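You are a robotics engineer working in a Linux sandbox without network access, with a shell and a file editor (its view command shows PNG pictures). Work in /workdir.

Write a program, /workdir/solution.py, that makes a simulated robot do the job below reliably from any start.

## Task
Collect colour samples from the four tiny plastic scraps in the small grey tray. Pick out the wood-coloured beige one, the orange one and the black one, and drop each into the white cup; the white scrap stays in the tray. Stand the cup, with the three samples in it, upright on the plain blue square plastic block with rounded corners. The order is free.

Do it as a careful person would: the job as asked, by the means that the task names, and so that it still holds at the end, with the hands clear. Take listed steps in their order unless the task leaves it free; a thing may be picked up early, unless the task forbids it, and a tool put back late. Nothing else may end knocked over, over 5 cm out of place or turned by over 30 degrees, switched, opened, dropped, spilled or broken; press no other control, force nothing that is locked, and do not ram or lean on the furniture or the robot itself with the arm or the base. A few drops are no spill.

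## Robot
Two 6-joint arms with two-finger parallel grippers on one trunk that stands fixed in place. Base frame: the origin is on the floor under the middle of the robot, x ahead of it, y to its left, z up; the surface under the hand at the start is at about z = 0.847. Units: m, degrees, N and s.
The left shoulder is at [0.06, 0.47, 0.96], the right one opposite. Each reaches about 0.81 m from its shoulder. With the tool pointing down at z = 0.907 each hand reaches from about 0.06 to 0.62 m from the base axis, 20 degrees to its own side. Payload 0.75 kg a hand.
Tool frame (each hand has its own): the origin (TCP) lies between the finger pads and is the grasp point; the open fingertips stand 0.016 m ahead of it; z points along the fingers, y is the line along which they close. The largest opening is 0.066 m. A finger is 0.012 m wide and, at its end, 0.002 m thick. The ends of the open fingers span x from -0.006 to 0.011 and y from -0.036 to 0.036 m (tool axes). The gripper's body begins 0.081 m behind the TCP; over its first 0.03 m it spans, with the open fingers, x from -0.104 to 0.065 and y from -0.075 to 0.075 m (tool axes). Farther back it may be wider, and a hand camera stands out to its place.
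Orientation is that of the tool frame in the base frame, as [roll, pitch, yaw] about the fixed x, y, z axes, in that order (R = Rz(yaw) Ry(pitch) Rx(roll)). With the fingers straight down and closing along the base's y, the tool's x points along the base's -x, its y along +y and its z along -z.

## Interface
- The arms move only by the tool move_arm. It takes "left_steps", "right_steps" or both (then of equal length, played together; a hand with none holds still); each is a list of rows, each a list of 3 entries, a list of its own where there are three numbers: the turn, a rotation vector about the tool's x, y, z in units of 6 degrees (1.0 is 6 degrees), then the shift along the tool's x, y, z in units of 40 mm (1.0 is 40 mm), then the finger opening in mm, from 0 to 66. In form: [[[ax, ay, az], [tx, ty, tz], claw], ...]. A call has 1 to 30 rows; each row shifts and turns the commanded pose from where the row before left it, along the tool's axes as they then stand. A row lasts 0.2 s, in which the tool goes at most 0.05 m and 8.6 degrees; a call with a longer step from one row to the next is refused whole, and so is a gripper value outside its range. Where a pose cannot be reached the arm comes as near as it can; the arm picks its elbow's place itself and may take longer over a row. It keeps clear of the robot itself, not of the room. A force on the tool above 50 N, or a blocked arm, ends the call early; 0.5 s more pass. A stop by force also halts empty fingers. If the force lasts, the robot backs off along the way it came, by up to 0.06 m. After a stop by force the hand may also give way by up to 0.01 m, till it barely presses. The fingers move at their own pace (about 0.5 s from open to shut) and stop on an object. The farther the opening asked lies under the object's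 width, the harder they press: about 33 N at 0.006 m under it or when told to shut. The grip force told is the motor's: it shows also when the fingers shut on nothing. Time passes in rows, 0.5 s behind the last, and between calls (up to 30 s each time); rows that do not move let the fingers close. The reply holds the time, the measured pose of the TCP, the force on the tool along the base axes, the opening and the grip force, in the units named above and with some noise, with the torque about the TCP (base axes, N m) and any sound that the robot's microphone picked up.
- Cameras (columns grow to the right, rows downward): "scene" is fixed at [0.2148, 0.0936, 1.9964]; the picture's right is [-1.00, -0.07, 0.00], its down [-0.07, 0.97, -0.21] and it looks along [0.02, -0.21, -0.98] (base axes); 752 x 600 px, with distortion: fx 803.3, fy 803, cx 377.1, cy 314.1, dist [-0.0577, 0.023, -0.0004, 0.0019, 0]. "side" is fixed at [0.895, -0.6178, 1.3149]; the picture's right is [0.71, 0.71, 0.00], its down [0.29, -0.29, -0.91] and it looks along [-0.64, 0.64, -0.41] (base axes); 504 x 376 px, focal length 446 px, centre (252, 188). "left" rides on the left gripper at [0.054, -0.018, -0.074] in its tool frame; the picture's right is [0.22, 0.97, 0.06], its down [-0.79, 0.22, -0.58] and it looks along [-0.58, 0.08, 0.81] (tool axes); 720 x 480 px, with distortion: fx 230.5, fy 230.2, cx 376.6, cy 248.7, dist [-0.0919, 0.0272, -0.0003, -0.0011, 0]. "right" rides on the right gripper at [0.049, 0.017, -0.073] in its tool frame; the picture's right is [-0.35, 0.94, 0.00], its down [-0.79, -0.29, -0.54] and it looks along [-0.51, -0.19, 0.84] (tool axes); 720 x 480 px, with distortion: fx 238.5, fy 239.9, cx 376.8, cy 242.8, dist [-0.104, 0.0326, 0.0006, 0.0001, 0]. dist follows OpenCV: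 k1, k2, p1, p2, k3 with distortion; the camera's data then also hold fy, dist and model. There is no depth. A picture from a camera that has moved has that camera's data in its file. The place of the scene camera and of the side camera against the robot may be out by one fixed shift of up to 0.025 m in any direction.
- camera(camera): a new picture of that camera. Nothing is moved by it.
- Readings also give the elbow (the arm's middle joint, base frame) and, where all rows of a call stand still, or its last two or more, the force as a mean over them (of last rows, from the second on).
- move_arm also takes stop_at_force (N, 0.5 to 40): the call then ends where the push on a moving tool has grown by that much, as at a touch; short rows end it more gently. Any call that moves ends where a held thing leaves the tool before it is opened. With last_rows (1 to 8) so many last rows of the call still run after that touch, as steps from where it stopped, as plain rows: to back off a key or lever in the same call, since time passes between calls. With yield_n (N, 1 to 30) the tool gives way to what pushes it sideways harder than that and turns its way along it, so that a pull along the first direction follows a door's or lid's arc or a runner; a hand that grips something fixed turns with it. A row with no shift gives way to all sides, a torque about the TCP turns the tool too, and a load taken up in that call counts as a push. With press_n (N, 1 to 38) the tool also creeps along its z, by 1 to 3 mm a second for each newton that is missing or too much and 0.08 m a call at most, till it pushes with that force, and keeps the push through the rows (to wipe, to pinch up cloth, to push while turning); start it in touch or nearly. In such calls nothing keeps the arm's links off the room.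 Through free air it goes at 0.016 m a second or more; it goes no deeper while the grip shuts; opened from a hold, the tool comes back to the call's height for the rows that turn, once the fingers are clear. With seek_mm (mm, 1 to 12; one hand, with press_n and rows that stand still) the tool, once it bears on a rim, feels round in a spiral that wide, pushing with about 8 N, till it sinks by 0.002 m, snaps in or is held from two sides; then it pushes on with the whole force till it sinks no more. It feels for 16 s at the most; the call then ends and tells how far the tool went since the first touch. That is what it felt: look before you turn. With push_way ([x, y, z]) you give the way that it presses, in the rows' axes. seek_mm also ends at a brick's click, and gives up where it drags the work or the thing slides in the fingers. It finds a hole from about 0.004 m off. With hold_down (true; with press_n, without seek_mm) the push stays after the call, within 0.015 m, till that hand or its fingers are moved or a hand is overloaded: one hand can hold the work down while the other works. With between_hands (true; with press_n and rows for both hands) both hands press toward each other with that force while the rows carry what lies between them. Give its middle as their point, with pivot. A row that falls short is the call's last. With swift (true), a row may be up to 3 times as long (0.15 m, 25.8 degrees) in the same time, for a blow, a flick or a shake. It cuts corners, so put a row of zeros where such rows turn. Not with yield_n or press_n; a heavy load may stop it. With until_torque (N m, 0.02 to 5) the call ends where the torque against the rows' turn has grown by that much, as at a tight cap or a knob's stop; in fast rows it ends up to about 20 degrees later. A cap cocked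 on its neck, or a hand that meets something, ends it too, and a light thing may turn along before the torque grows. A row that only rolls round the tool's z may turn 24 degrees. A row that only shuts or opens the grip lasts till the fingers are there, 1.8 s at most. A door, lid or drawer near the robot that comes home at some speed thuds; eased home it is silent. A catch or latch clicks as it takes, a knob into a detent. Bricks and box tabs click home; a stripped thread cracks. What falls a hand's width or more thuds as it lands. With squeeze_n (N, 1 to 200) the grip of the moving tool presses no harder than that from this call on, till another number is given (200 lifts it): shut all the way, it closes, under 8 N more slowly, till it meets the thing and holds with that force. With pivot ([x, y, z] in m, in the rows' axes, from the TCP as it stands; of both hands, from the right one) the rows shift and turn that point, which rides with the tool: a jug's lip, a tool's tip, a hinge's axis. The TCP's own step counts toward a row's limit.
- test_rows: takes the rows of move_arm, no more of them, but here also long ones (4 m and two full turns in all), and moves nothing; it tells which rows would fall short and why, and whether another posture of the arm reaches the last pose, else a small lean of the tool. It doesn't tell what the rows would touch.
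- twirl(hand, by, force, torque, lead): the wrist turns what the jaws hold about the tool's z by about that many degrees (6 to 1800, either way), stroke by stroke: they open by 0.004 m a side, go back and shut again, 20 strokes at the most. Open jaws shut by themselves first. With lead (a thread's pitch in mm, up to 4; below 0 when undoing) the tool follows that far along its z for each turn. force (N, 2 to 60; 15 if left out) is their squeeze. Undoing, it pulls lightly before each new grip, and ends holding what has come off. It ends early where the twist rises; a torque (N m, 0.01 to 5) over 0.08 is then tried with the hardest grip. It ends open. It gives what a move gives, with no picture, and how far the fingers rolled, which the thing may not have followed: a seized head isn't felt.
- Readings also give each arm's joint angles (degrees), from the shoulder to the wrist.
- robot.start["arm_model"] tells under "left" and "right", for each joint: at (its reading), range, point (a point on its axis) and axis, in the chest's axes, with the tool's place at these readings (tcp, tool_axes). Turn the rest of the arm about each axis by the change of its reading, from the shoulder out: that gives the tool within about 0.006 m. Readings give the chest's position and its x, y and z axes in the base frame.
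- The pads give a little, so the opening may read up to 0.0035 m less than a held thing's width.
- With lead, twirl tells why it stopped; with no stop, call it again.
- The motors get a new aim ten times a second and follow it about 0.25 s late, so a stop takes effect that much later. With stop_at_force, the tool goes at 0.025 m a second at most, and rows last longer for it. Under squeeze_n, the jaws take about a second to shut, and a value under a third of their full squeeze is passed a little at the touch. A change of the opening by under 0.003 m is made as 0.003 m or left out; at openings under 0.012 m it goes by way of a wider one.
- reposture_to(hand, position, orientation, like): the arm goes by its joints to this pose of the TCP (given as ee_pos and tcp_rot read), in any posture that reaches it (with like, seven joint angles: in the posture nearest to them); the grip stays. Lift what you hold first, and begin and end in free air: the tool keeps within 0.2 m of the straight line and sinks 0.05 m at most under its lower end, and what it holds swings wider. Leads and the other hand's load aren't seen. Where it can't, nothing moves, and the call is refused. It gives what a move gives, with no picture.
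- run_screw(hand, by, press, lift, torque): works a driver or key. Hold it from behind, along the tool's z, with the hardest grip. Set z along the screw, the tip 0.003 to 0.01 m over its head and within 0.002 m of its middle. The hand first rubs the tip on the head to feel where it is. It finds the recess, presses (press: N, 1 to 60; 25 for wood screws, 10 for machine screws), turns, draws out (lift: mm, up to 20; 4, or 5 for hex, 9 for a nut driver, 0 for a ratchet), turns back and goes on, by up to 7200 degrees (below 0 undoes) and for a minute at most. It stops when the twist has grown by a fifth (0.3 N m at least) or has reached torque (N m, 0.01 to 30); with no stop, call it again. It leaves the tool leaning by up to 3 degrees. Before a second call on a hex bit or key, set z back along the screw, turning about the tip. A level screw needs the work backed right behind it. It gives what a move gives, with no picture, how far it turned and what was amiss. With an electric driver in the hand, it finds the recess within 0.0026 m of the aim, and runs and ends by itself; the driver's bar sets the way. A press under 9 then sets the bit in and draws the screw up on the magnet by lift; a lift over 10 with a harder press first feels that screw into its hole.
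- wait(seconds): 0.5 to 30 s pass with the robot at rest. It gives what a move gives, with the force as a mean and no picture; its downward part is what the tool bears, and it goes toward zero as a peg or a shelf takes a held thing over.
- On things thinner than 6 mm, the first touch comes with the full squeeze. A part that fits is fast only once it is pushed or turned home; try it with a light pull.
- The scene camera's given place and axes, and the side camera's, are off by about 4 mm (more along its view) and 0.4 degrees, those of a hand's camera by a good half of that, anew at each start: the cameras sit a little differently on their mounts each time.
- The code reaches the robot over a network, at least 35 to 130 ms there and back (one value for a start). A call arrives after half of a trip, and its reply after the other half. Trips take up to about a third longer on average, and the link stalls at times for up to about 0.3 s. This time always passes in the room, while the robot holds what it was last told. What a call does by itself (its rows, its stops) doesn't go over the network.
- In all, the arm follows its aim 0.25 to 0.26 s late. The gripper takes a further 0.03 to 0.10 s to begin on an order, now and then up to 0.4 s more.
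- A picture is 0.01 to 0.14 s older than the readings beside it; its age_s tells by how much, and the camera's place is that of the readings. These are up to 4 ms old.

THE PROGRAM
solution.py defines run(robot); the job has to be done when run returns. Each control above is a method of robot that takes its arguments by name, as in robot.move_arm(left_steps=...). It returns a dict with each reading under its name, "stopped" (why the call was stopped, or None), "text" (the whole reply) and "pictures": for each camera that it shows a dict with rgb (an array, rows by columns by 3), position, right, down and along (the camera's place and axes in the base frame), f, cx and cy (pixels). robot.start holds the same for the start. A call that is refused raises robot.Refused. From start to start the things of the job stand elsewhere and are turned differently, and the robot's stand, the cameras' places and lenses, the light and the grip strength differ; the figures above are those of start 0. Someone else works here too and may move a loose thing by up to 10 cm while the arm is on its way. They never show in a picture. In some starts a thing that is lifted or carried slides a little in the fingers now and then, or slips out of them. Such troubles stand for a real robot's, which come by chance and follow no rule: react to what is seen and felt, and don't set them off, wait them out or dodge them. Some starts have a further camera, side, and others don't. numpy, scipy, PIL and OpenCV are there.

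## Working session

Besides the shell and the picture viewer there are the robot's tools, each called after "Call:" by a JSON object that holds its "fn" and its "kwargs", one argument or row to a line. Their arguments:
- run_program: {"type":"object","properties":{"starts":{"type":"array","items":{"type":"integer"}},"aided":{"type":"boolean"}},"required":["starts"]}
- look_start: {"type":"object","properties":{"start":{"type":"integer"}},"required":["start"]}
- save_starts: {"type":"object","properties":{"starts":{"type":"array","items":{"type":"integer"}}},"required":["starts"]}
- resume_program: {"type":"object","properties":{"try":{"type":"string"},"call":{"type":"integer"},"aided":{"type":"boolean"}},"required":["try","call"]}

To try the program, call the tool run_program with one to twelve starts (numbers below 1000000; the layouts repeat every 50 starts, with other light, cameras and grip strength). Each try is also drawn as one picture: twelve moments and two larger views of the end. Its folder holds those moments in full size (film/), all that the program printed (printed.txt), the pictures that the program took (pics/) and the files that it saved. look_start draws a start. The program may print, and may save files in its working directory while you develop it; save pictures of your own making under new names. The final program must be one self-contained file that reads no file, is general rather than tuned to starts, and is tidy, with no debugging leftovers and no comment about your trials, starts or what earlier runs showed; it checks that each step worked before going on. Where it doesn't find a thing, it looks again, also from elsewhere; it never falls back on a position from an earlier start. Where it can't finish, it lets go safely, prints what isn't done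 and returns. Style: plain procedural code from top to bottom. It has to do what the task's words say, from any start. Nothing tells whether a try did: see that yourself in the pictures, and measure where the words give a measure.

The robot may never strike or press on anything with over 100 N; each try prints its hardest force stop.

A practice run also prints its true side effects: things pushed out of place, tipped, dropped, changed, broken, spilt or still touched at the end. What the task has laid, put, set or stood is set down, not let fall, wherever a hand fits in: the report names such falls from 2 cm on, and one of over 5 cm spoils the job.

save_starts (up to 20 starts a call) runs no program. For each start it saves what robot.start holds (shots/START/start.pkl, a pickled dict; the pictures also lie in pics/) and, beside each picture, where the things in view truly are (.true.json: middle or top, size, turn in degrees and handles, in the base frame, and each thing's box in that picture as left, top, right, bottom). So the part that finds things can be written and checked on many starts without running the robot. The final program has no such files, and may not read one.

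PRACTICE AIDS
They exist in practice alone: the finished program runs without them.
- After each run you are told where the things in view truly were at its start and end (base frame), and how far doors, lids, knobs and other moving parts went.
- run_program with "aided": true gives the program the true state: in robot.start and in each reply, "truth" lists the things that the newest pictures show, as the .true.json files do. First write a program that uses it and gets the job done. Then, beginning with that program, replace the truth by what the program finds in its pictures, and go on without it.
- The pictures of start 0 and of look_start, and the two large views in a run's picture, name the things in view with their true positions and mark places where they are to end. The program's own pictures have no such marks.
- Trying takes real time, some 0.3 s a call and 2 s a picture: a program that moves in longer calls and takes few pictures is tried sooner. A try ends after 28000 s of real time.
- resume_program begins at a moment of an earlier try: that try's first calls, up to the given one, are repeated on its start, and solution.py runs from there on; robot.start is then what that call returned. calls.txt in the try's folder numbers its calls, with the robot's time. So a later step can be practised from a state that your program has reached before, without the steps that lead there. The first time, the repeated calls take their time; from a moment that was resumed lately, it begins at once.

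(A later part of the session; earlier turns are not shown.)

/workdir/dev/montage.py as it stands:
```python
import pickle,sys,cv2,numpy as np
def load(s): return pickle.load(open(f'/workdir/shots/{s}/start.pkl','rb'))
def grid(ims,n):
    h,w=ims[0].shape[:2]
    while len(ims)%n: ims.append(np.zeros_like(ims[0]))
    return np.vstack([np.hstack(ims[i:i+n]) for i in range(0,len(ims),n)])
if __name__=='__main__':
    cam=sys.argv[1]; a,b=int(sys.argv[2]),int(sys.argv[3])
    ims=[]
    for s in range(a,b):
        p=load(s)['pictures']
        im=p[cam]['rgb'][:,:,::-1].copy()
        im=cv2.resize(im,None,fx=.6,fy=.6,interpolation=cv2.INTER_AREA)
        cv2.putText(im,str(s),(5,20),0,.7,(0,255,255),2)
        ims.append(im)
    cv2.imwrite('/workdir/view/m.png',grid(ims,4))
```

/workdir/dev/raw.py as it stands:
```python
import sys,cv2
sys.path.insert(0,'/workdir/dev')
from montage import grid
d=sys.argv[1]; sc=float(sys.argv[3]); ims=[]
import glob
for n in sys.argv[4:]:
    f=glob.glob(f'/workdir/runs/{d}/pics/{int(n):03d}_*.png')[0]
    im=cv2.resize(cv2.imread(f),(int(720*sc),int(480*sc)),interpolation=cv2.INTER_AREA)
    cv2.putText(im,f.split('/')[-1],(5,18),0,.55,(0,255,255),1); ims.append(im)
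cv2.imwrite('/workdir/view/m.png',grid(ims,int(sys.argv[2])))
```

```bash
cd /workdir && cat src/k_run.py
```

```text
# ---------------------------------------------------------------- moving the cup

def take_cup(job, target):
    """Pinch the cup's wall so that it can be stood on a target; gives the arm."""
    plan = close_in(job, "cup", lambda: feasible(cheapest(plan_carry(job, job[hand], target) for hand in HANDS), "cup"))
    arm = plan["arm"]
    arm.update(opening=0.024, pinch=plan["pinch"])
    ease_to(job, arm, pinch_pose(known(job, "cup"), plan["pinch"], PINCH_DEPTH + 0.012), 0.005)
    confirm(job, arm, "cup")
    pose = pinch_pose(known(job, "cup"), plan["pinch"], 0)
    miss = ease_to(job, arm, pose, 0.003)
    require(np.linalg.norm(miss[:2]) < 0.008 and miss[2] < 0.008, "the fingers did not get astride the cup's wall")
    grip(job, arm, "cup", 7)
    pinched, to_hand = np.r_[pose[:2], arm["taken at"][2]], axes_of(arm["taken at"])
    arm["cup foot"], arm["cup axis"] = (known(job, "cup")["foot"] - pinched) @ to_hand, UP @ to_hand
    return arm


def leave_cup(job, arm):
    """Let go of the cup. It may cling to a finger, so slide down its wall and see that it stays behind."""
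    slot, pose = SLOTS["cup"][:2], true_pose(job, arm)
    job["mean"][slot] = hanging_foot(job, arm)[:2]
    job["cov"][slot, slot] += 0.006 ** 2
    release(job, arm, arm["width"] + 0.022)
    for depth in (0.007, 0.012, 0.016):
        ease_to(job, arm, drawn_back(pose, -depth), 0.003, way_back(pose))
        rise_to(job, arm, drawn_back(pose, 0.014))
        if bears_out(job, look(job, arm["name"]), "cup"):
            return
    raise Setback("the cup is not seen to stand free")


def set_down(job, arm, pose):
    """Lower the hand's load from above a pose until it stands, and let go."""
    ease_to(job, arm, moved_by(pose, UP * 0.012), 0.005)
    ease_to(job, arm, moved_by(pose, UP * -0.002), 0.002)
    if arm["load"] == "cup":
        leave_cup(job, arm)
    else:
        release(job, arm, arm["width"] + 0.01)


def put_back(job, arm):
    travel(job, arm, at_height(arm["taken at"], travel_height(job)))
    set_down(job, arm, arm["taken at"])


def carry_over(job, arm, target):
    """Bring the cup over a target; gives the pose for standing it there and the hand's picture."""
    pose = feasible(plan_carry(job, arm, target, arm["pinch"]), "cup's place")["end"]
    travel(job, arm, at_height(pose, travel_height(job)))
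    view = look(job, arm["name"])
    find_hanging_cup(job, arm, view)
    return pose, view


def carry_to_block(job, arm):
    for _ in range(3):
        target = top_of(known(job, "block"))
        pose, view = carry_over(job, arm, target)
        require(bears_out(job, view, "block") or locate(job, look(job, "scene"), "block"),
                "the block does not show under the cup")
        if np.linalg.norm(top_of(known(job, "block")) - target) < 0.015:
            return set_down(job, arm, standing_pose(arm, pose, top_of(known(job, "block"))))
    raise Setback("the block keeps moving")


def bring_cup_nearer(job, arm):
    """Stand the cup on the bench within the reach of an arm."""
    target = bare_spot(job)
    carrier = take_cup(job, target)
    set_down(job, carrier, standing_pose(carrier, carry_over(job, carrier, target)[0], target))
    require(reaches_cup(job, arm), "the cup is still out of reach")


# ---------------------------------------------------------------- collecting the samples

def reach_into_tray(job, arm, pose):
    """Bring the fingertips down to a pose in the tray, steering by the tray's rim."""
    tray = known(job, "tray")
    spot, start = to_thing(tray, pose[:3]), top_of(tray)[2] + 0.03 - pose[2]
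    travel(job, arm, drawn_back(pose, start))
    for rise, slack in ((start - 0.022, 0.005), (0.018, 0.005), (0, 0.0015)):
        found = locate(job, look(job, arm["name"]), "tray")
        shift = to_room(known(job, "tray"), spot) - pose[:3]
        require(found or rise < 0.02, "the tray does not show under the hand")
        require(np.linalg.norm(shift) < 0.02 and abs(known(job, "tray")["yaw"] - tray["yaw"]) < 0.1,
                "the tray has moved")
        miss = ease_to(job, arm, drawn_back(moved_by(pose, shift), rise), slack, way_back(pose))
    require(np.linalg.norm(miss) < 0.007, "the fingers did not get down into the tray")


def free_scrap(job, colour):
    """Draw a scrap out of a corner: one finger drags it while the other holds the tray back."""
    plan = cheapest(plan_freeing(job, job[hand], colour) for hand in HANDS)
    arm, pose = plan["arm"], plan["pose"]
    arm["opening"] = 0
    reach_into_tray(job, arm, pose)
    bear_down(job, arm)
    require(true_pose(job, arm)[2] > pose[2] - 0.007, f"the fingertips do not rest on the {colour} scrap")
    way = lower_finger(pose)
    for opening, shift in ((0.013, 0.008), (0.018, 0.0035), (0.023, 0.0035)):
        arm["opening"] = opening
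        drive(job, arm, [moved_by(arm["aim"], np.r_[way[:2] * shift, -np.clip(sag(arm) + 0.009, 0, 0.007)])])


def lift_scrap(job, plan, name):
    arm = plan["arm"]
    grip(job, arm, name, 12, -lower_finger(plan["pose"])[2] * (plan["opening"] / 2 - SCRAP_RADIUS))
    lifted = moved_by(arm["taken at"], UP * 0.03)
    go_through(job, arm, [lifted, drawn_back(lifted, 0.045)])
    return arm


def missing_samples(job):
    return [colour for colour in SAMPLES if colour not in job["in cup"]]


def is_wanted(job, colour):
    """Whether to fetch a colour that shows in the tray. If it shows in the cup too, one of the two is mistaken."""
    delivered = job["tries"][colour] and len(SAMPLES) - len(missing_samples(job)) <= job["dropped"]
    return colour not in job["in cup"] or ("white" in job["in tray"] and not delivered)


def samples_in_tray(job):
    """The colours still to be fetched that show in the tray; looks again from the sides if need be."""
    for aside in (0, 0.035, -0.035):
        scraps = scraps_in(job, "tray", aside)
        wanted = [colour for colour in SAMPLES if colour in scraps and is_wanted(job, colour)]
        if wanted or (job["dropped"] >= len(SAMPLES) and "white" in scraps):
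            break
    return wanted


def take_from_tray(job):
    """Lift the sample that is easiest to get at; gives the arm, or None if there is none left."""
    for may_prepare in (True, True, True, False):
        plans = []
        for colour in samples_in_tray(job):
            others = dict(job["in tray"])
            scrap = others.pop(colour)
            plans += [dict(plan_pick(job, job[hand], scrap, others.values()), colour=colour) for hand in HANDS]
        if not plans:
            return None
        delivery = {hand: delivery_cost(job, job[hand]) for hand in HANDS}
        plan = cheapest(dict(plan, later=delivery[plan["arm"]["name"]] + 8 * job["tries"][plan["colour"]])
                        for plan in plans)
        dev_say("  chose", plan["colour"], plan["arm"]["name"], round(plan["cost"], 1))  #DEV
        if may_prepare and plan["cost"] > 30 / (1 + job["tries"][plan["colour"]]):
            free_scrap(job, plan["colour"])
        elif may_prepare and not reaches_cup(job, plan["arm"]):
            bring_cup_nearer(job, plan["arm"])
        else:
            break
    job["tries"][plan["colour"]] += 1
    plan["arm"]["opening"] = plan["opening"]
    reach_into_tray(job, plan["arm"], plan["pose"])
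    if job["tries"][plan["colour"]] > 1 or lower_finger(plan["pose"])[2] < -0.15:
        bear_down(job, plan["arm"])
    return lift_scrap(job, plan, plan["colour"] + " scrap")


def take_stray(job):
    """Lift a sample that has fallen beside the tray; gives the arm, or None if there is none."""
    place = find_stray(job)
    if place is None:
        return None
    patch = {"kind": "tray", "foot": place - UP * (FLOOR + SCRAP_HEIGHT / 2), "yaw": 0,
             "size": np.array([0.03, 0.03, SCRAP_HEIGHT])}
    arm = cheapest(dict(plan_pick(job, job[hand], place, []), later=delivery_cost(job, job[hand]))
                   for hand in HANDS)["arm"]
    travel(job, arm, plan_look(job, arm, rim_of(patch), 0)["hover"])
    view = look(job, arm["name"])
    locate(job, view, min(SHAPES, key=lambda kind: np.linalg.norm(known(job, kind)["foot"] - place)))
    near = [scrap for colour, scrap in find_scraps(corrected(view, job["mean"]), patch).items()
            if scrap["area"] > LEAST_AREA[colour] / 2 and np.linalg.norm(scrap["at"][:2]) < 0.015]
    dev_say("   patch", [(round(s["area"]), s["at"] * 1e3) for s in near])  #DEV
    if near:
        place = to_room(patch, max(near, key=lambda scrap: scrap["area"])["at"])
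    plan = plan_pick(job, arm, place, [])
    arm["opening"] = plan["opening"]
    travel(job, arm, drawn_back(plan["pose"], 0.1))
    miss = ease_to(job, arm, plan["pose"], 0.0015, way_back(plan["pose"]))
    require(np.linalg.norm(miss) < 0.007, "the fingers did not get down to the stray scrap")
    bear_down(job, arm)
    return lift_scrap(job, plan, "stray scrap")


def drop_in_cup(job, arm):
    opening = arm["width"] + 0.009
    plan = close_in(job, "cup", lambda: feasible(plan_drop(job, arm, opening), "cup"))
    pose = moved_by(plan["pose"], known(job, "cup")["foot"] - plan["origin"])
    ease_to(job, arm, at_height(pose, top_of(known(job, "cup"))[2] + 0.014), 0.008)
    confirm(job, arm, "cup")
    miss = ease_to(job, arm, moved_by(plan["pose"], known(job, "cup")["foot"] - plan["origin"]), 0.004)
    require(np.linalg.norm(miss[:2]) < 0.012, "the fingers did not get into the cup")
    release(job, arm, opening)
    job["dropped"] += 1


def check_cup(job):
    """Whether as many samples show in the cup as were dropped in; looks again from the sides if need be."""
    seen = {}
    for aside in (0, 0.025, -0.025):
        job["in cup"] = seen = {**seen, **scraps_in(job, "cup", aside)}
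        if len(missing_samples(job)) <= max(len(SAMPLES) - job["dropped"], 0):
            return True
    return False


def collect_samples(job):
    while True:
        arm = loaded_arm(job) or take_from_tray(job)
        if not arm and (missing_samples(job) or job["dropped"] < len(SAMPLES)):
            arm = take_stray(job)
        if not arm:
            return
        if reaches_cup(job, arm):
            drop_in_cup(job, arm)
            require(check_cup(job), "a sample does not show in the cup")
        else:
            put_back(job, arm)
            bring_cup_nearer(job, arm)


# ---------------------------------------------------------------- the job

def cup_is_on_block(job):
    return np.linalg.norm((known(job, "cup")["foot"] - known(job, "block")["foot"])[:2]) < 0.018


def stand_cup(job):
    if not cup_is_on_block(job):
        target = top_of(known(job, "block"))
        arm = cheapest(plan_carry(job, job[hand], target) for hand in HANDS)["arm"]
        if not locate(job, look_towards(job, arm, target, 0.03, 0.13), "block"):
            search(job, "block")
        carry_to_block(job, take_cup(job, top_of(known(job, "block"))))
    check_cup(job)
    survey(job)
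    require(cup_is_on_block(job), "the cup is not on the middle of the block")


def clear_hands(job):
    if loaded_arm(job):
        put_back(job, loaded_arm(job))
    park_arms(job)


def attempt(job, step, count):
    """Do a step; after a setback, look at everything anew and do it again."""
    for tries in range(count):
        try:
            if tries and step is not clear_hands:
                if loaded_arm(job) and loaded_arm(job)["load"] == "cup":
                    put_back(job, loaded_arm(job))
                survey(job)
            step(job)
            return True
        except (Setback, job["robot"].Refused) as trouble:
            print("Setback:", trouble)
            dev_say("SETBACK", trouble)  #DEV
            for hand in HANDS: job[hand]["parked"] or look(job, hand)  #DEV
    return False


def run(robot):
    job = start_job(robot)
    stood = False
    if attempt(job, first_look, 2):
        for _ in range(2):
            if not attempt(job, collect_samples, 7):
                attempt(job, clear_hands, 2)
            stood = attempt(job, stand_cup, 4)
            if not missing_samples(job):
                break
    clear = attempt(job, clear_hands, 3)
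    undone = [f"the {colour} scrap is not seen in the cup" for colour in missing_samples(job)]
    undone += ["the white scrap is not seen in the tray"] * ("white" not in job["in tray"])
    undone += ["the cup does not stand on the block"] * (not stood) + ["the hands are not clear"] * (not clear)
    print("Not done: " + "; ".join(undone) if undone else "Done.")
```

```bash
cd /workdir && cat src/j_find.py
```

```text
# ---------------------------------------------------------------- finding things

def nearest_arm(job, point):
    return min((job[hand] for hand in HANDS),
               key=lambda arm: np.linalg.norm(point - arm["shoulder"]) + 0.3 * arm["dazzled"])


def loaded_arm(job):
    return next((job[hand] for hand in HANDS if job[hand]["load"]), None)


def cheapest(plans):
    """The plan that costs least, preferring an arm that is already out and whose pictures are not washed out."""
    return min(plans, key=lambda plan: plan["cost"] + plan.get("later", 0)
               + 1.5 * plan["arm"]["parked"] + 40 * plan["arm"]["dazzled"])


def look_towards(job, arm, point, short, height):
    """A picture with the hand some way short of a point on the bench."""
    distance = min(np.linalg.norm(point[:2] - arm["shoulder"][:2]) - short, 0.62)
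    place = arm["shoulder"][:2] + distance * outward(arm, point)
    pose = np.r_[place, job["mean"][0] + height, heading(arm, point), 0, 0]
    travel(job, arm, at_height(pose, travel_height(job)))
    return look(job, arm["name"])


def search(job, kind):
    """Look for a thing from several places. The scene camera counts only once a hand's camera has confirmed it."""
    last = known(job, kind)["foot"]
    spots = [np.array([x, y, last[2]]) for x in (0.38, 0.52) for y in np.linspace(-0.42, 0.3, 4)]
    for spot in [last] + sorted(spots, key=lambda spot: np.linalg.norm(spot - last)):
        if kind in job["seen close"]:
            park_arms(job)
            if locate(job, look(job, "scene"), kind):
                return
        if locate(job, look_towards(job, nearest_arm(job, spot), spot, 0.04, 0.19), kind):
            return
    raise Setback(f"the {kind} is not to be seen standing anywhere")


def survey(job):
    """Find everything anew. Gives the scene, with the tray and the cup masked."""
    park_arms(job)
    view = look(job, "scene")
    for kind in ("block", "cup", "tray"):
        if not locate(job, view, kind):
            search(job, kind)
    for kind in ("cup", "tray"):
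        view["free"] = free_beside(corrected(view, job["mean"]), known(job, kind))
    return view


def first_look(job):
    job["first scene"] = survey(job)
    foot = known(job, "tray")["foot"]
    locate(job, look_towards(job, nearest_arm(job, foot), foot, 0.03, 0.13), "tray")


def bears_out(job, view, kind):
    """Whether a hand's picture shows a thing. A washed-out one cannot tell, so the other cameras' sighting stands."""
    return locate(job, view, kind) or job[view["name"]]["dazzled"]


def close_in(job, kind, make_plan):
    """Go to where a plan wants to look at a thing; plan again if the thing has been moved.

    Gives the plan, with the picture ("view") and where the plan took the thing to be ("origin").
    """
    for _ in range(4):
        before, plan = known(job, kind)["foot"], make_plan()
        if plan["arm"]["dazzled"]:
            search(job, kind)
        travel(job, plan["arm"], plan["hover"])
        view = look(job, plan["arm"]["name"])
        if not bears_out(job, view, kind):
            search(job, kind)
        elif np.linalg.norm(known(job, kind)["foot"] - before) < 0.015:
            return dict(plan, view=view, origin=before)
    raise Setback(f"the {kind} does not show from close by")


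def confirm(job, arm, kind):
    """Check with the hand's camera that a thing is still where it was."""
    before = known(job, kind)["foot"]
    require(bears_out(job, look(job, arm["name"]), kind), f"the {kind} does not show under the hand")
    require(np.linalg.norm(known(job, kind)["foot"] - before) < 0.006, f"the {kind} has moved")


def rim_of(thing):
    return to_room(thing, raised(ring(thing["kind"], thing["size"])[0][::2], thing["size"][2]))


def scraps_in(job, kind, aside=0.0):
    """Look down into the tray or the cup; gives the places of the scraps in it by colour."""
    def make_plan():
        return cheapest(plan_look(job, job[hand], rim_of(known(job, kind)), aside) for hand in HANDS)

    view = close_in(job, kind, make_plan)["view"]
    found = find_scraps(corrected(view, job["mean"]), known(job, kind))
    dev_scraps(job, view, found, kind)  #DEV
    job["in " + kind] = {colour: to_room(known(job, kind), scrap["at"]) for colour, scrap in found.items()
                         if scrap["area"] > LEAST_AREA[colour]}
    return job["in " + kind]


def new_spots(before, view, height):
    """A level grid, and how much a spot of a scrap's size stands out at each cell as new."""
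    view = dict(view, tone=view["tone"] - before["tone"], free=view["free"] * before["free"])
    grid, change, shown = plan_view(view, *WORK_AREA, height, 0.002)
    change = np.linalg.norm(change - np.median(change[shown], 0), axis=-1) * shown
    around = np.float32(np.abs(np.hypot(*np.mgrid[-17:18, -17:18]) - 13) < 4)
    nearby = cv2.filter2D(change, -1, around) / np.maximum(cv2.filter2D(np.float32(shown), -1, around), 1)
    return grid, ndimage.gaussian_filter(change, 1.2) - 3 * nearby


def find_stray(job):
    """Where a scrap has come to lie on the bench or the block, if the scene camera shows one."""
    view = corrected(survey(job), job["mean"])
    block, height = known(job, "block"), job["mean"][0] + SCRAP_HEIGHT / 2
    grid, spots = new_spots(job["first scene"], view, height)
    route = np.linspace(known(job, "tray")["foot"][:2], known(job, "cup")["foot"][:2], 10)
    spots /= 1 + (np.linalg.norm(grid[..., None, :] - route, axis=-1).min(-1) / 0.2) ** 4
    best = np.unravel_index(spots.argmax(), spots.shape)
    dev_say("   stray", grid[best] * 1e3, round(spots[best], 2))  #DEV
    if spots[best] < 0.13:
        return None
    place = np.r_[grid[best], height]
    higher = place + (view["eye"] - place) * block["size"][2] / (view["eye"] - place)[2]
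    return higher if edge_distance(block, to_thing(block, higher)) < 0 else place


def bare_spot(job):
    """A spot of bare bench with room for the cup, about half way from the cup to the tray."""
    view, step = corrected(survey(job), job["mean"]), 0.004
    middle = (known(job, "cup")["foot"] + known(job, "tray")["foot"])[:2] / 2
    grid, tone, shown = plan_view(view, middle - 0.12, middle + 0.12, job["mean"][0], step)
    spots, away = raised(grid, job["mean"][0]), np.linalg.norm(grid - middle, axis=-1)
    require(shown[away < 0.04].any(), "the bench between the cup and the tray does not show")
    odd = np.linalg.norm(tone - np.median(tone[shown & (away < 0.04)], 0), axis=-1) * shown
    beside = {kind: edge_distance(known(job, kind), to_thing(known(job, kind), spots)) < 0.02 for kind in SHAPES}
    bare = ((ndimage.gaussian_filter(odd, 1) < 0.35) | beside["cup"]) & ~beside["tray"] & ~beside["block"]
    room = step * ndimage.distance_transform_edt(bare & (away < 0.1))
    best = (1000 * away + 5 * shortfall(room, 0.05)).argmin()
    dev_say("   bare spot", middle * 1e3, spots.reshape(-1, 3)[best] * 1e3, room.flat[best]); job["dbg"] = tone, bare, best  #DEV
    require(room.flat[best] > 0.04, "there is no room to stand the cup nearer")
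    return spots.reshape(-1, 3)[best]
```

```bash
cd /workdir && python3 dev/raw.py 067_start4046 4 0.55 0 9 13 17 20 29 32 41 44 47 50 53 62 65 73 76 78 81 83 86; cut -c1-150 runs/067_start4046/calls.txt | head -90
```

```text
1 3.4 s move_arm
2 6.6 s move_arm
3 6.8 s camera
4 11.4 s move_arm
5 11.5 s camera
6 16.8 s move_arm
7 17.1 s camera
8 22.2 s move_arm
9 26.4 s move_arm
10 26.5 s camera
11 27.8 s move_arm
12 28.8 s move_arm
13 28.9 s camera
14 30.5 s move_arm
15 31.5 s move_arm
16 31.6 s camera
17 33.0 s move_arm
18 33.8 s move_arm
19 34.6 s move_arm
20 36.6 s move_arm
21 38.2 s move_arm
22 42.8 s move_arm
23 43.0 s camera
24 44.1 s move_arm
25 44.2 s camera
26 45.4 s move_arm
27 46.4 s move_arm
28 47.5 s move_arm
29 48.2 s move_arm
30 49.1 s move_arm
31 50.1 s move_arm
32 52.9 s move_arm
33 53.0 s camera
34 56.5 s move_arm
35 56.6 s camera
36 62.2 s move_arm
37 62.3 s camera
38 63.6 s move_arm
39 64.6 s move_arm
40 64.7 s camera
41 66.1 s move_arm
42 67.1 s move_arm
43 67.2 s camera
44 68.6 s move_arm
45 69.4 s move_arm
46 70.3 s move_arm
47 72.3 s move_arm
48 73.9 s move_arm
49 78.0 s move_arm
50 78.2 s camera
51 79.5 s move_arm
52 79.7 s camera
53 80.9 s move_arm
54 81.9 s move_arm
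55 82.9 s move_arm
56 83.8 s move_arm
57 85.0 s move_arm
58 87.9 s move_arm
59 88.0 s camera
60 90.3 s move_arm
61 90.5 s camera
62 92.9 s move_arm
63 93.0 s camera
64 97.4 s move_arm
65 97.5 s camera
66 101.9 s move_arm
67 102.0 s camera
68 106.5 s move_arm
69 106.6 s camera
70 110.9 s move_arm
71 111.0 s camera
72 112.5 s move_arm
73 113.8 s move_arm
74 114.7 s move_arm
75 114.8 s camera
76 116.3 s move_arm
77 117.3 s move_arm
78 118.2 s move_arm
79 120.4 s move_arm
80 123.5 s move_arm
81 123.6 s camera
82 125.6 s move_arm
83 126.8 s move_arm
84 127.9 s move_arm
85 128.7 s move_arm
86 129.5 s move_arm
87 130.3 s move_arm
88 131.1 s move_arm
89 131.9 s move_arm
90 132.7 s move_arm
```

View /workdir/view/m.png

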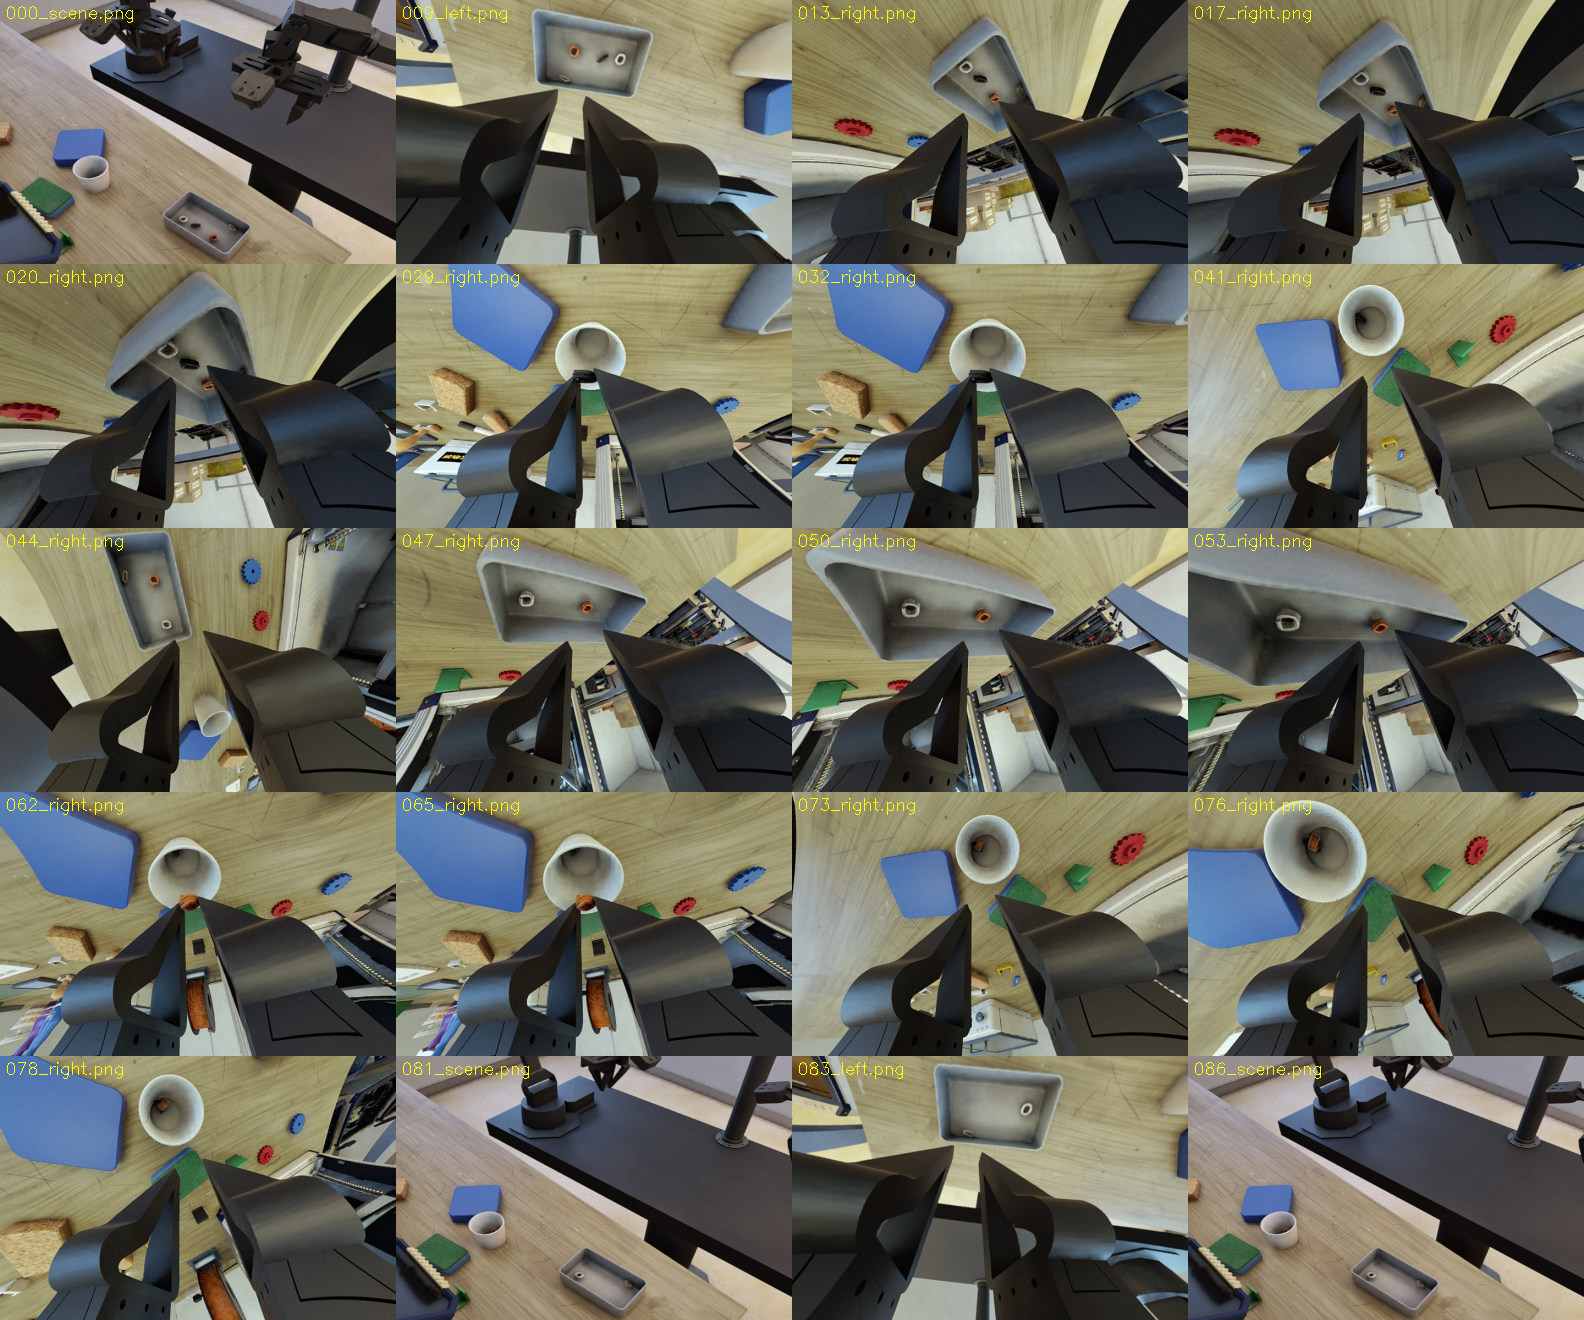

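```bash
cd /workdir && python3 dev/raw.py 067_start4046 4 0.55 83 86 88 93 100 122 124 128 131 135 144 147 154 156 160 162 164 166 169 192; cat dev/ph.py; cat src/f_scraps.py
```

```text
"""ph.py run n... : fit the tray in raw pictures of a final run and show the scrap finder's maps"""
import sys,json; sys.path.insert(0,'/workdir/dev')
from replay import *
G=load(); G['dev_located']=lambda *a:None; globals().update({k:v for k,v in G.items() if k not in('__name__',)})
def pic(f): return dict(json.load(open(f[:-3]+'json')),rgb=cv2.imread(f)[...,::-1])
def fitted(run,ns):
    d=f'/workdir/runs/{run}/pics'; mean,cov=first_belief(); job={'mean':mean,'cov':cov,'seen':set(),'seen close':set()}
    v=make_view(pic(sorted(glob.glob(d+'/*scene.png'))[1])); v.update(name='scene',cup=None,pivot=v['eye'])
    for k in('block','cup','tray'): locate(job,v,k)
    for n in ns:
        f=glob.glob(f'{d}/{n:03d}_*.png')[0]; p=pic(f); v=make_view(p); h=f[:-4].split('_')[-1]
        v.update(name=h,cup=None,pivot=v['eye']+.09*v['axes'][2]); s=SLOTS[h]; job['cov'][s,s]+=np.repeat([.003,.016],3)**2
        ok=locate(job,v,'tray'); yield n,ok,corrected(v,job['mean']),known(job,'tray'),p['rgb']
def maps(view,holder,rgb,colour='black'):
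    axes=[np.arange(-h,h,.001) for h in holder['size'][:2]]; g=raised(np.stack(np.meshgrid(*axes,indexing='ij'),-1),.01)
    px=project(view,to_room(holder,g)); sight=to_thing(holder,view['eye'])-g; at=g+sight*(holder['size'][2]-.01)/sight[...,2:]
    shown=(sample(view['free'],px)>.999)&(room_inside(holder,g)>-.002)&(room_inside(holder,at)>.001)
    a=sample(rgb[...,::-1].copy(),px); b=a.copy(); b[~shown]//=3; s=likeness(colour,sample(view['tone'],px),shown,holder['kind'])*shown; b[...,2]=np.maximum(b[...,2],s*255)
    return cv2.resize(np.hstack([a,b]),(540,420),interpolation=cv2.INTER_NEAREST)
if __name__=='__main__':
    ims=[]
    for n,ok,v,t,rgb in fitted(sys.argv[1],map(int,sys.argv[2:])):
        print(n,ok,t['size']*1e3,' '.join('%s a%.0f (%.0f %.0f) r%.1f'%(c,f['area'],*f['at'][:2]*1e3,room_inside(t,f['at'])*1e3) for c,f in find_scraps(v,t).items())); ims.append(maps(v,t,rgb))
    from montage import grid as gr
    cv2.imwrite('/workdir/view/m.png',gr(ims[-3:],3))


# ---------------------------------------------------------------- scraps

WALL = 0.003
SCRAP_RADIUS = 0.008
SCRAP_HEIGHT = 0.012
LEAST_AREA = {"orange": 28, "beige": 18, "white": 28, "black": 30}      # square millimetres


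def edge_distance(thing, flat):
    """How far points, in a thing's own frame, lie outside the outline of its top."""
    radius = SHAPES[thing["kind"]]["corner"] * thing["size"][1]
    over = np.abs(flat[..., :2]) - (thing["size"][:2] - radius)
    return np.linalg.norm(np.maximum(over, 0), axis=-1) + np.minimum(over.max(-1), 0) - radius


def room_inside(holder, points):
    """How far points, in the frame of the tray or the cup, lie inside its wall."""
    narrowing = (1 - SHAPES[holder["kind"]]["taper"]) * holder["size"][0] / holder["size"][2]
    return narrowing * np.minimum(points[..., 2] - holder["size"][2], 0) - WALL - edge_distance(holder, points)


def running_median(image, shown, rows, columns):
    """The median of the shown cells at the given offsets from each cell."""
    pad = max(np.abs(rows).max(), np.abs(columns).max())
    padded = np.pad(np.where(shown, image, np.inf), pad, constant_values=np.inf)
    stack = np.sort([padded[pad + i:pad + i + image.shape[0], pad + j:pad + j + image.shape[1]]
                     for i in rows for j in columns], axis=0)
    middle = np.take_along_axis(stack, np.isfinite(stack).sum(0)[None] // 2, 0)[0]
    return np.where(shown, middle, image)


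def standing_out(image, shown):
    """By how much each cell lies above and below its surroundings; long bands don't count."""
    wide, long = np.arange(-15, 16, 3), np.arange(-28, 29, 2)
    grounds = [running_median(image, shown, *offsets) for offsets in ((wide, wide), (long, [0]), ([0], long))]
    return image - np.max(grounds, 0), np.min(grounds, 0) - image


def ramp(values, low, high):
    return np.clip((values - low) / (high - low), 0, 1)


def hollows(image, shown, outlets):
    """How deep each cell lies in a hollow of a scrap's size that is open along at most so many lines."""
    padded = np.pad(np.where(shown, image, -99), 12, constant_values=-99)
    lines = (np.ones((1, 23)), np.ones((23, 1)), np.eye(17), np.eye(17)[::-1])
    brims = np.sort([ndimage.grey_closing(padded, footprint=line) for line in lines], 0)
    return brims[outlets, 12:-12, 12:-12] - image


def likeness(colour, tone, shown, kind):
    """How much each cell looks like a part of the scrap of a colour, from 0 to 1."""
    if colour == "orange":
        return ramp(standing_out(tone[..., 1] - 2.5 * tone[..., 2], shown)[0], 0.4, 0.65)
    if colour == "beige":
        return ramp(standing_out(tone[..., 1], shown)[0], 0.1, 0.25)
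    light, dark = standing_out(tone[..., 0], shown)
    if colour == "white":
        return ramp(light, 0.04, 0.14) * ramp(ndimage.white_tophat(tone[..., 0], 13), 0.15, 0.3)
    return ramp(dark, 0.15, 0.4) * ramp(hollows(tone[..., 0], shown, int(kind == "tray")), 0.2, 0.45)


def find_scraps(view, holder):
    """For each colour, the likeliest place in the tray or the cup, in its own frame, and the area seen."""
    axes = [np.arange(-half, half, 0.001) for half in holder["size"][:2]]
    middle = FLOOR + SCRAP_HEIGHT / 2
    grid = raised(np.stack(np.meshgrid(*axes, indexing="ij"), -1), middle)
    pixels = project(view, to_room(holder, grid))
    sight = to_thing(holder, view["eye"]) - grid
    at_rim = grid + sight * (holder["size"][2] - middle) / sight[..., 2:]
    room = room_inside(holder, grid)
    shown = (sample(view["free"], pixels) > 0.999) & (room > -0.002) & (room_inside(holder, at_rim) > 0.001)
    tone, found, unclaimed = sample(view["tone"], pixels), {}, shown.copy()
    for colour, least in LEAST_AREA.items():
        sign = likeness(colour, tone, shown, holder["kind"]) * unclaimed
        centre = grid.reshape(-1, 3)[(ndimage.gaussian_filter(sign, 5, mode="constant") * (room > 0.004)).argmax()]
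        for _ in range(3):
            weight = sign * (np.linalg.norm(grid - centre, axis=-1) < 0.012) + 1e-9
            centre = np.tensordot(weight, grid, 2) / weight.sum()
        no_shadow = ramp(room_inside(holder, centre), 0.003, 0.007) if colour == "black" else 1
        found[colour] = {"at": centre, "area": weight.sum() * no_shadow}
        if weight.sum() > least:
            hull = cv2.convexHull(cv2.findNonZero(np.uint8(weight > weight.max() / 3)))
            covered = cv2.fillConvexPoly(np.zeros(shown.shape, np.uint8), hull, 1)
            covered = ndimage.distance_transform_edt(1 - covered) < 3.2
            tone[covered, 1] = np.median(tone[shown, 1])
            unclaimed &= ~covered
    return found
```

View /workdir/view/m.png

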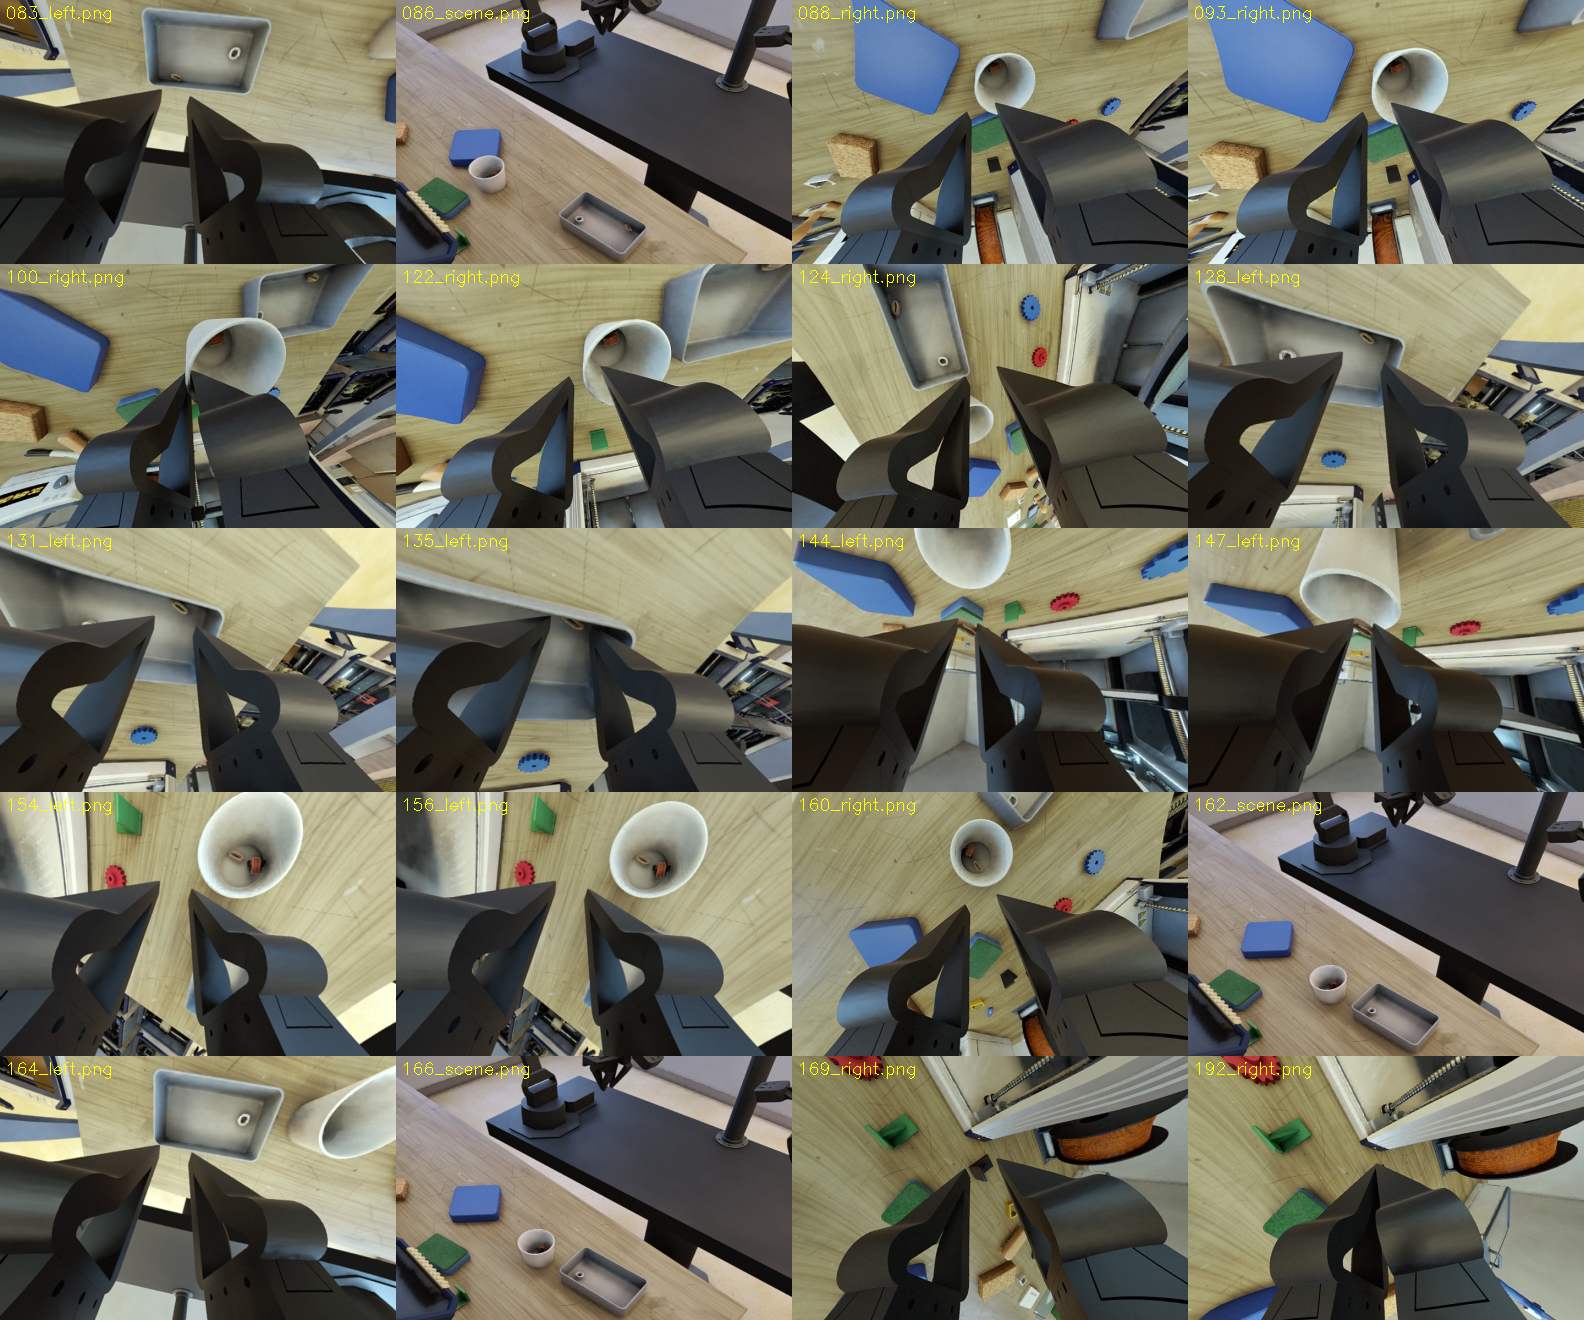

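```bash
cd /workdir && cat > dev/dd.py <<'E'
import cv2,numpy as np
d='/workdir/runs/067_start4046/pics/'
a=cv2.imread(d+'004_scene.png');b=cv2.imread(d+'166_scene.png')
print(a.shape)
df=np.clip(np.abs(np.log(a+8.)-np.log(b+8.))*600,0,255).astype(np.uint8)
H=a.shape[0]
crop=lambda im:cv2.resize(im[int(H*.6):,:260],None,fx=2,fy=2,interpolation=cv2.INTER_NEAREST)
top=np.hstack([crop(a),crop(b),crop(df)])
c=[cv2.imread(d+n) for n in('154_left.png','160_right.png','076_right.png')]
boxes=[(330,0),(245,10),(135,0)]
bot=np.hstack([cv2.resize(im[y:y+200,x:x+220],(520,473),interpolation=cv2.INTER_CUBIC) for im,(x,y) in zip(c,boxes)])
cv2.imwrite('/workdir/view/m.png',np.vstack([top,bot]))
E
python3 dev/dd.py; cat dev/stray.py; cat dev/x_fault.py; grep -n "def plan_view" -A16 src/*.py; grep -n "def make_view" -A22 src/*.py
```

```text
(600, 752, 3)
from cupds import *
def scenes(run):
    F,L,V=files(run); T={}
    for n,(name,kw,r) in enumerate(L):
        for t in r.get('truth',[]):
            if 'centre' in t and 'foot_top_z' in t: T[t['name']]=t
        if kw.get('camera')=='scene': yield n,dict(make_view(dict(r['pictures']['scene'],rgb=cv2.imread(F[n])[:,:,::-1])),name='scene')
dev_located=dev_say=lambda *a:None
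import common; common.dev_located=common.dev_say=dev_say
for run in names(sys.argv[1:]):
    S=list(scenes(run)); mean,cov=first_belief(); job=dict(mean=mean,cov=cov,seen=set()); out=[]
    for n,v in [S[0]]+S[1:][-3:]:
        v['pivot']=v['eye']; v['cup']=None
        ok=[locate(job,v,k) for k in (('block','cup','tray') if not out else ('cup','tray'))]
        for k in ('cup','tray'): v['free']=free_beside(corrected(v,job['mean']),known(job,k))
        out.append(v)
        if len(out)>1:
            g,s=new_spots(out[0],corrected(v,job['mean']),job['mean'][0]+.006); b=np.unravel_index(s.argmax(),s.shape)
            print(run,n,ok,g[b]*1e3,'%.2f'%s[b])


# ---- fault injection for testing the recovery paths
FAULT = {"scrap": 0, "cup": 1}
real_go_through = go_through
def go_through(job, arm, poses):
    if arm["load"] and len(poses) == 3:
        kind = "cup" if arm["load"] == "cup" else "scrap"
        if FAULT[kind] and arm["load"] != "stray scrap":
            FAULT[kind] -= 1
            if kind == "scrap":
                tray, cup = known(job, "tray"), known(job, "cup")
                rng = np.random.default_rng(int(abs(tray["foot"][0]) * 1e6) + FAULT[kind])
                while True:
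                    p = poses[0] + rng.uniform(0, 1) * (poses[1] - poses[0]); p[:2] += rng.normal(0, 0.025, 2)
                    if min(edge_distance(t, to_thing(t, p[:3])) for t in (tray, cup)) > 0.012: break
                real_go_through(job, arm, [poses[0], p])
            else:
                real_go_through(job, arm, [moved_by(true_pose(job, arm), UP * 0.04)])
            dev_say("FAULT", kind)
            job["robot"].move_arm(**{arm["name"] + "_steps": [[[0, 0, 0], [0, 0, 0], 25]]})
            job["robot"].move_arm(**{arm["name"] + "_steps": [[[0, 0, 0], [0, 0, -0.3], 25], [[0, 0, 0], [0, 0, 0], 0], [[0, 0, 0], [0, 0, 0.3], 0]]})
    real_go_through(job, arm, poses)

real_standing_pose = standing_pose
OFF = [0.024]
def standing_pose(arm, pose, target):
    off, OFF[0] = OFF[0], 0
    return real_standing_pose(arm, pose, target + [0, off, 0])
real_find_hanging_cup = find_hanging_cup
FAIL = [1]
def find_hanging_cup(job, arm, view):
    real_find_hanging_cup(job, arm, view)
    if FAIL[0]:
        FAIL[0] = 0
        raise Setback("injected")
src/e_belief.py:51:def plan_view(view, low, high, height, step):
src/e_belief.py-52-    """A level grid of points, the picture's tones there, and where the picture shows them."""
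src/e_belief.py-53-    grid = np.stack(np.meshgrid(np.arange(low[0], high[0], step), np.arange(low[1], high[1], step),
src/e_belief.py-54-                                indexing="ij"), -1)
src/e_belief.py-55-    pixels = project(view, raised(grid, height))
src/e_belief.py-56-    return grid, sample(view["tone"], pixels), sample(view["free"], pixels) > 0.999
src/e_belief.py-57-
src/e_belief.py-58-
src/e_belief.py-59-def edge_maps(view, thing, low, high, height, step):
src/e_belief.py-60-    """For 24 outward directions, how near each point of a level grid is to a fitting edge."""
src/e_belief.py-61-    grid, tone, shown = plan_view(view, low, high, height, step)
src/e_belief.py-62-    kind = thing["kind"]
src/e_belief.py-63-    shade = {"tray": 0.15, "cup": 0.6, "block": 0.0}[kind] * tone[..., 0] - (not thing["on block"]) * tone[..., 1]
src/e_belief.py-64-    slope = np.stack(np.gradient(shade), -1) * ndimage.binary_erosion(shown)[..., None]
src/e_belief.py-65-    size = np.linalg.norm(slope, axis=-1)
src/e_belief.py-66-    maps = []
src/e_belief.py-67-    for way in WAYS:
src/b_cam.py:13:def make_view(picture):
src/b_cam.py-14-    """A picture with its camera and its tones: log brightness, warmth and greenness."""
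src/b_cam.py-15-    rgb = np.asarray(picture["rgb"], np.float32)
src/b_cam.py-16-    red, green, blue = cv2.split(np.log(cv2.GaussianBlur(rgb, (0, 0), 0.7) + 10))
src/b_cam.py-17-    axes = np.array([picture["right"], picture["down"], picture["along"]], float)
src/b_cam.py-18-    return {"tone": cv2.merge([(red + green + blue) / 3, red - blue, green - (red + blue) / 2]),
src/b_cam.py-19-            "free": np.ones(rgb.shape[:2], np.float32),
src/b_cam.py-20-            "eye": np.array(picture["position"], float),
src/b_cam.py-21-            "axes": Rotation.from_matrix(axes).as_matrix(),
src/b_cam.py-22-            "focal": np.array([picture["f"], picture.get("fy", picture["f"])], float),
src/b_cam.py-23-            "centre": np.array([picture["cx"], picture["cy"]], float),
src/b_cam.py-24-            "dist": np.array(picture.get("dist", np.zeros(5)), float)}
src/b_cam.py-25-
src/b_cam.py-26-
src/b_cam.py-27-def distort(view, x, y):
src/b_cam.py-28-    k1, k2, p1, p2, k3 = view["dist"]
src/b_cam.py-29-    x, y = np.clip(x, -30, 30), np.clip(y, -30, 30)
src/b_cam.py-30-    r2 = np.minimum(x * x + y * y, 9.0)
src/b_cam.py-31-    gain = 1 + r2 * (k1 + r2 * (k2 + r2 * k3)) + 2 * (p1 * y + p2 * x)
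src/b_cam.py-32-    return np.stack([x * gain + p2 * r2, y * gain + p1 * r2], -1)
src/b_cam.py-33-
src/b_cam.py-34-
src/b_cam.py-35-def project(view, points):
```

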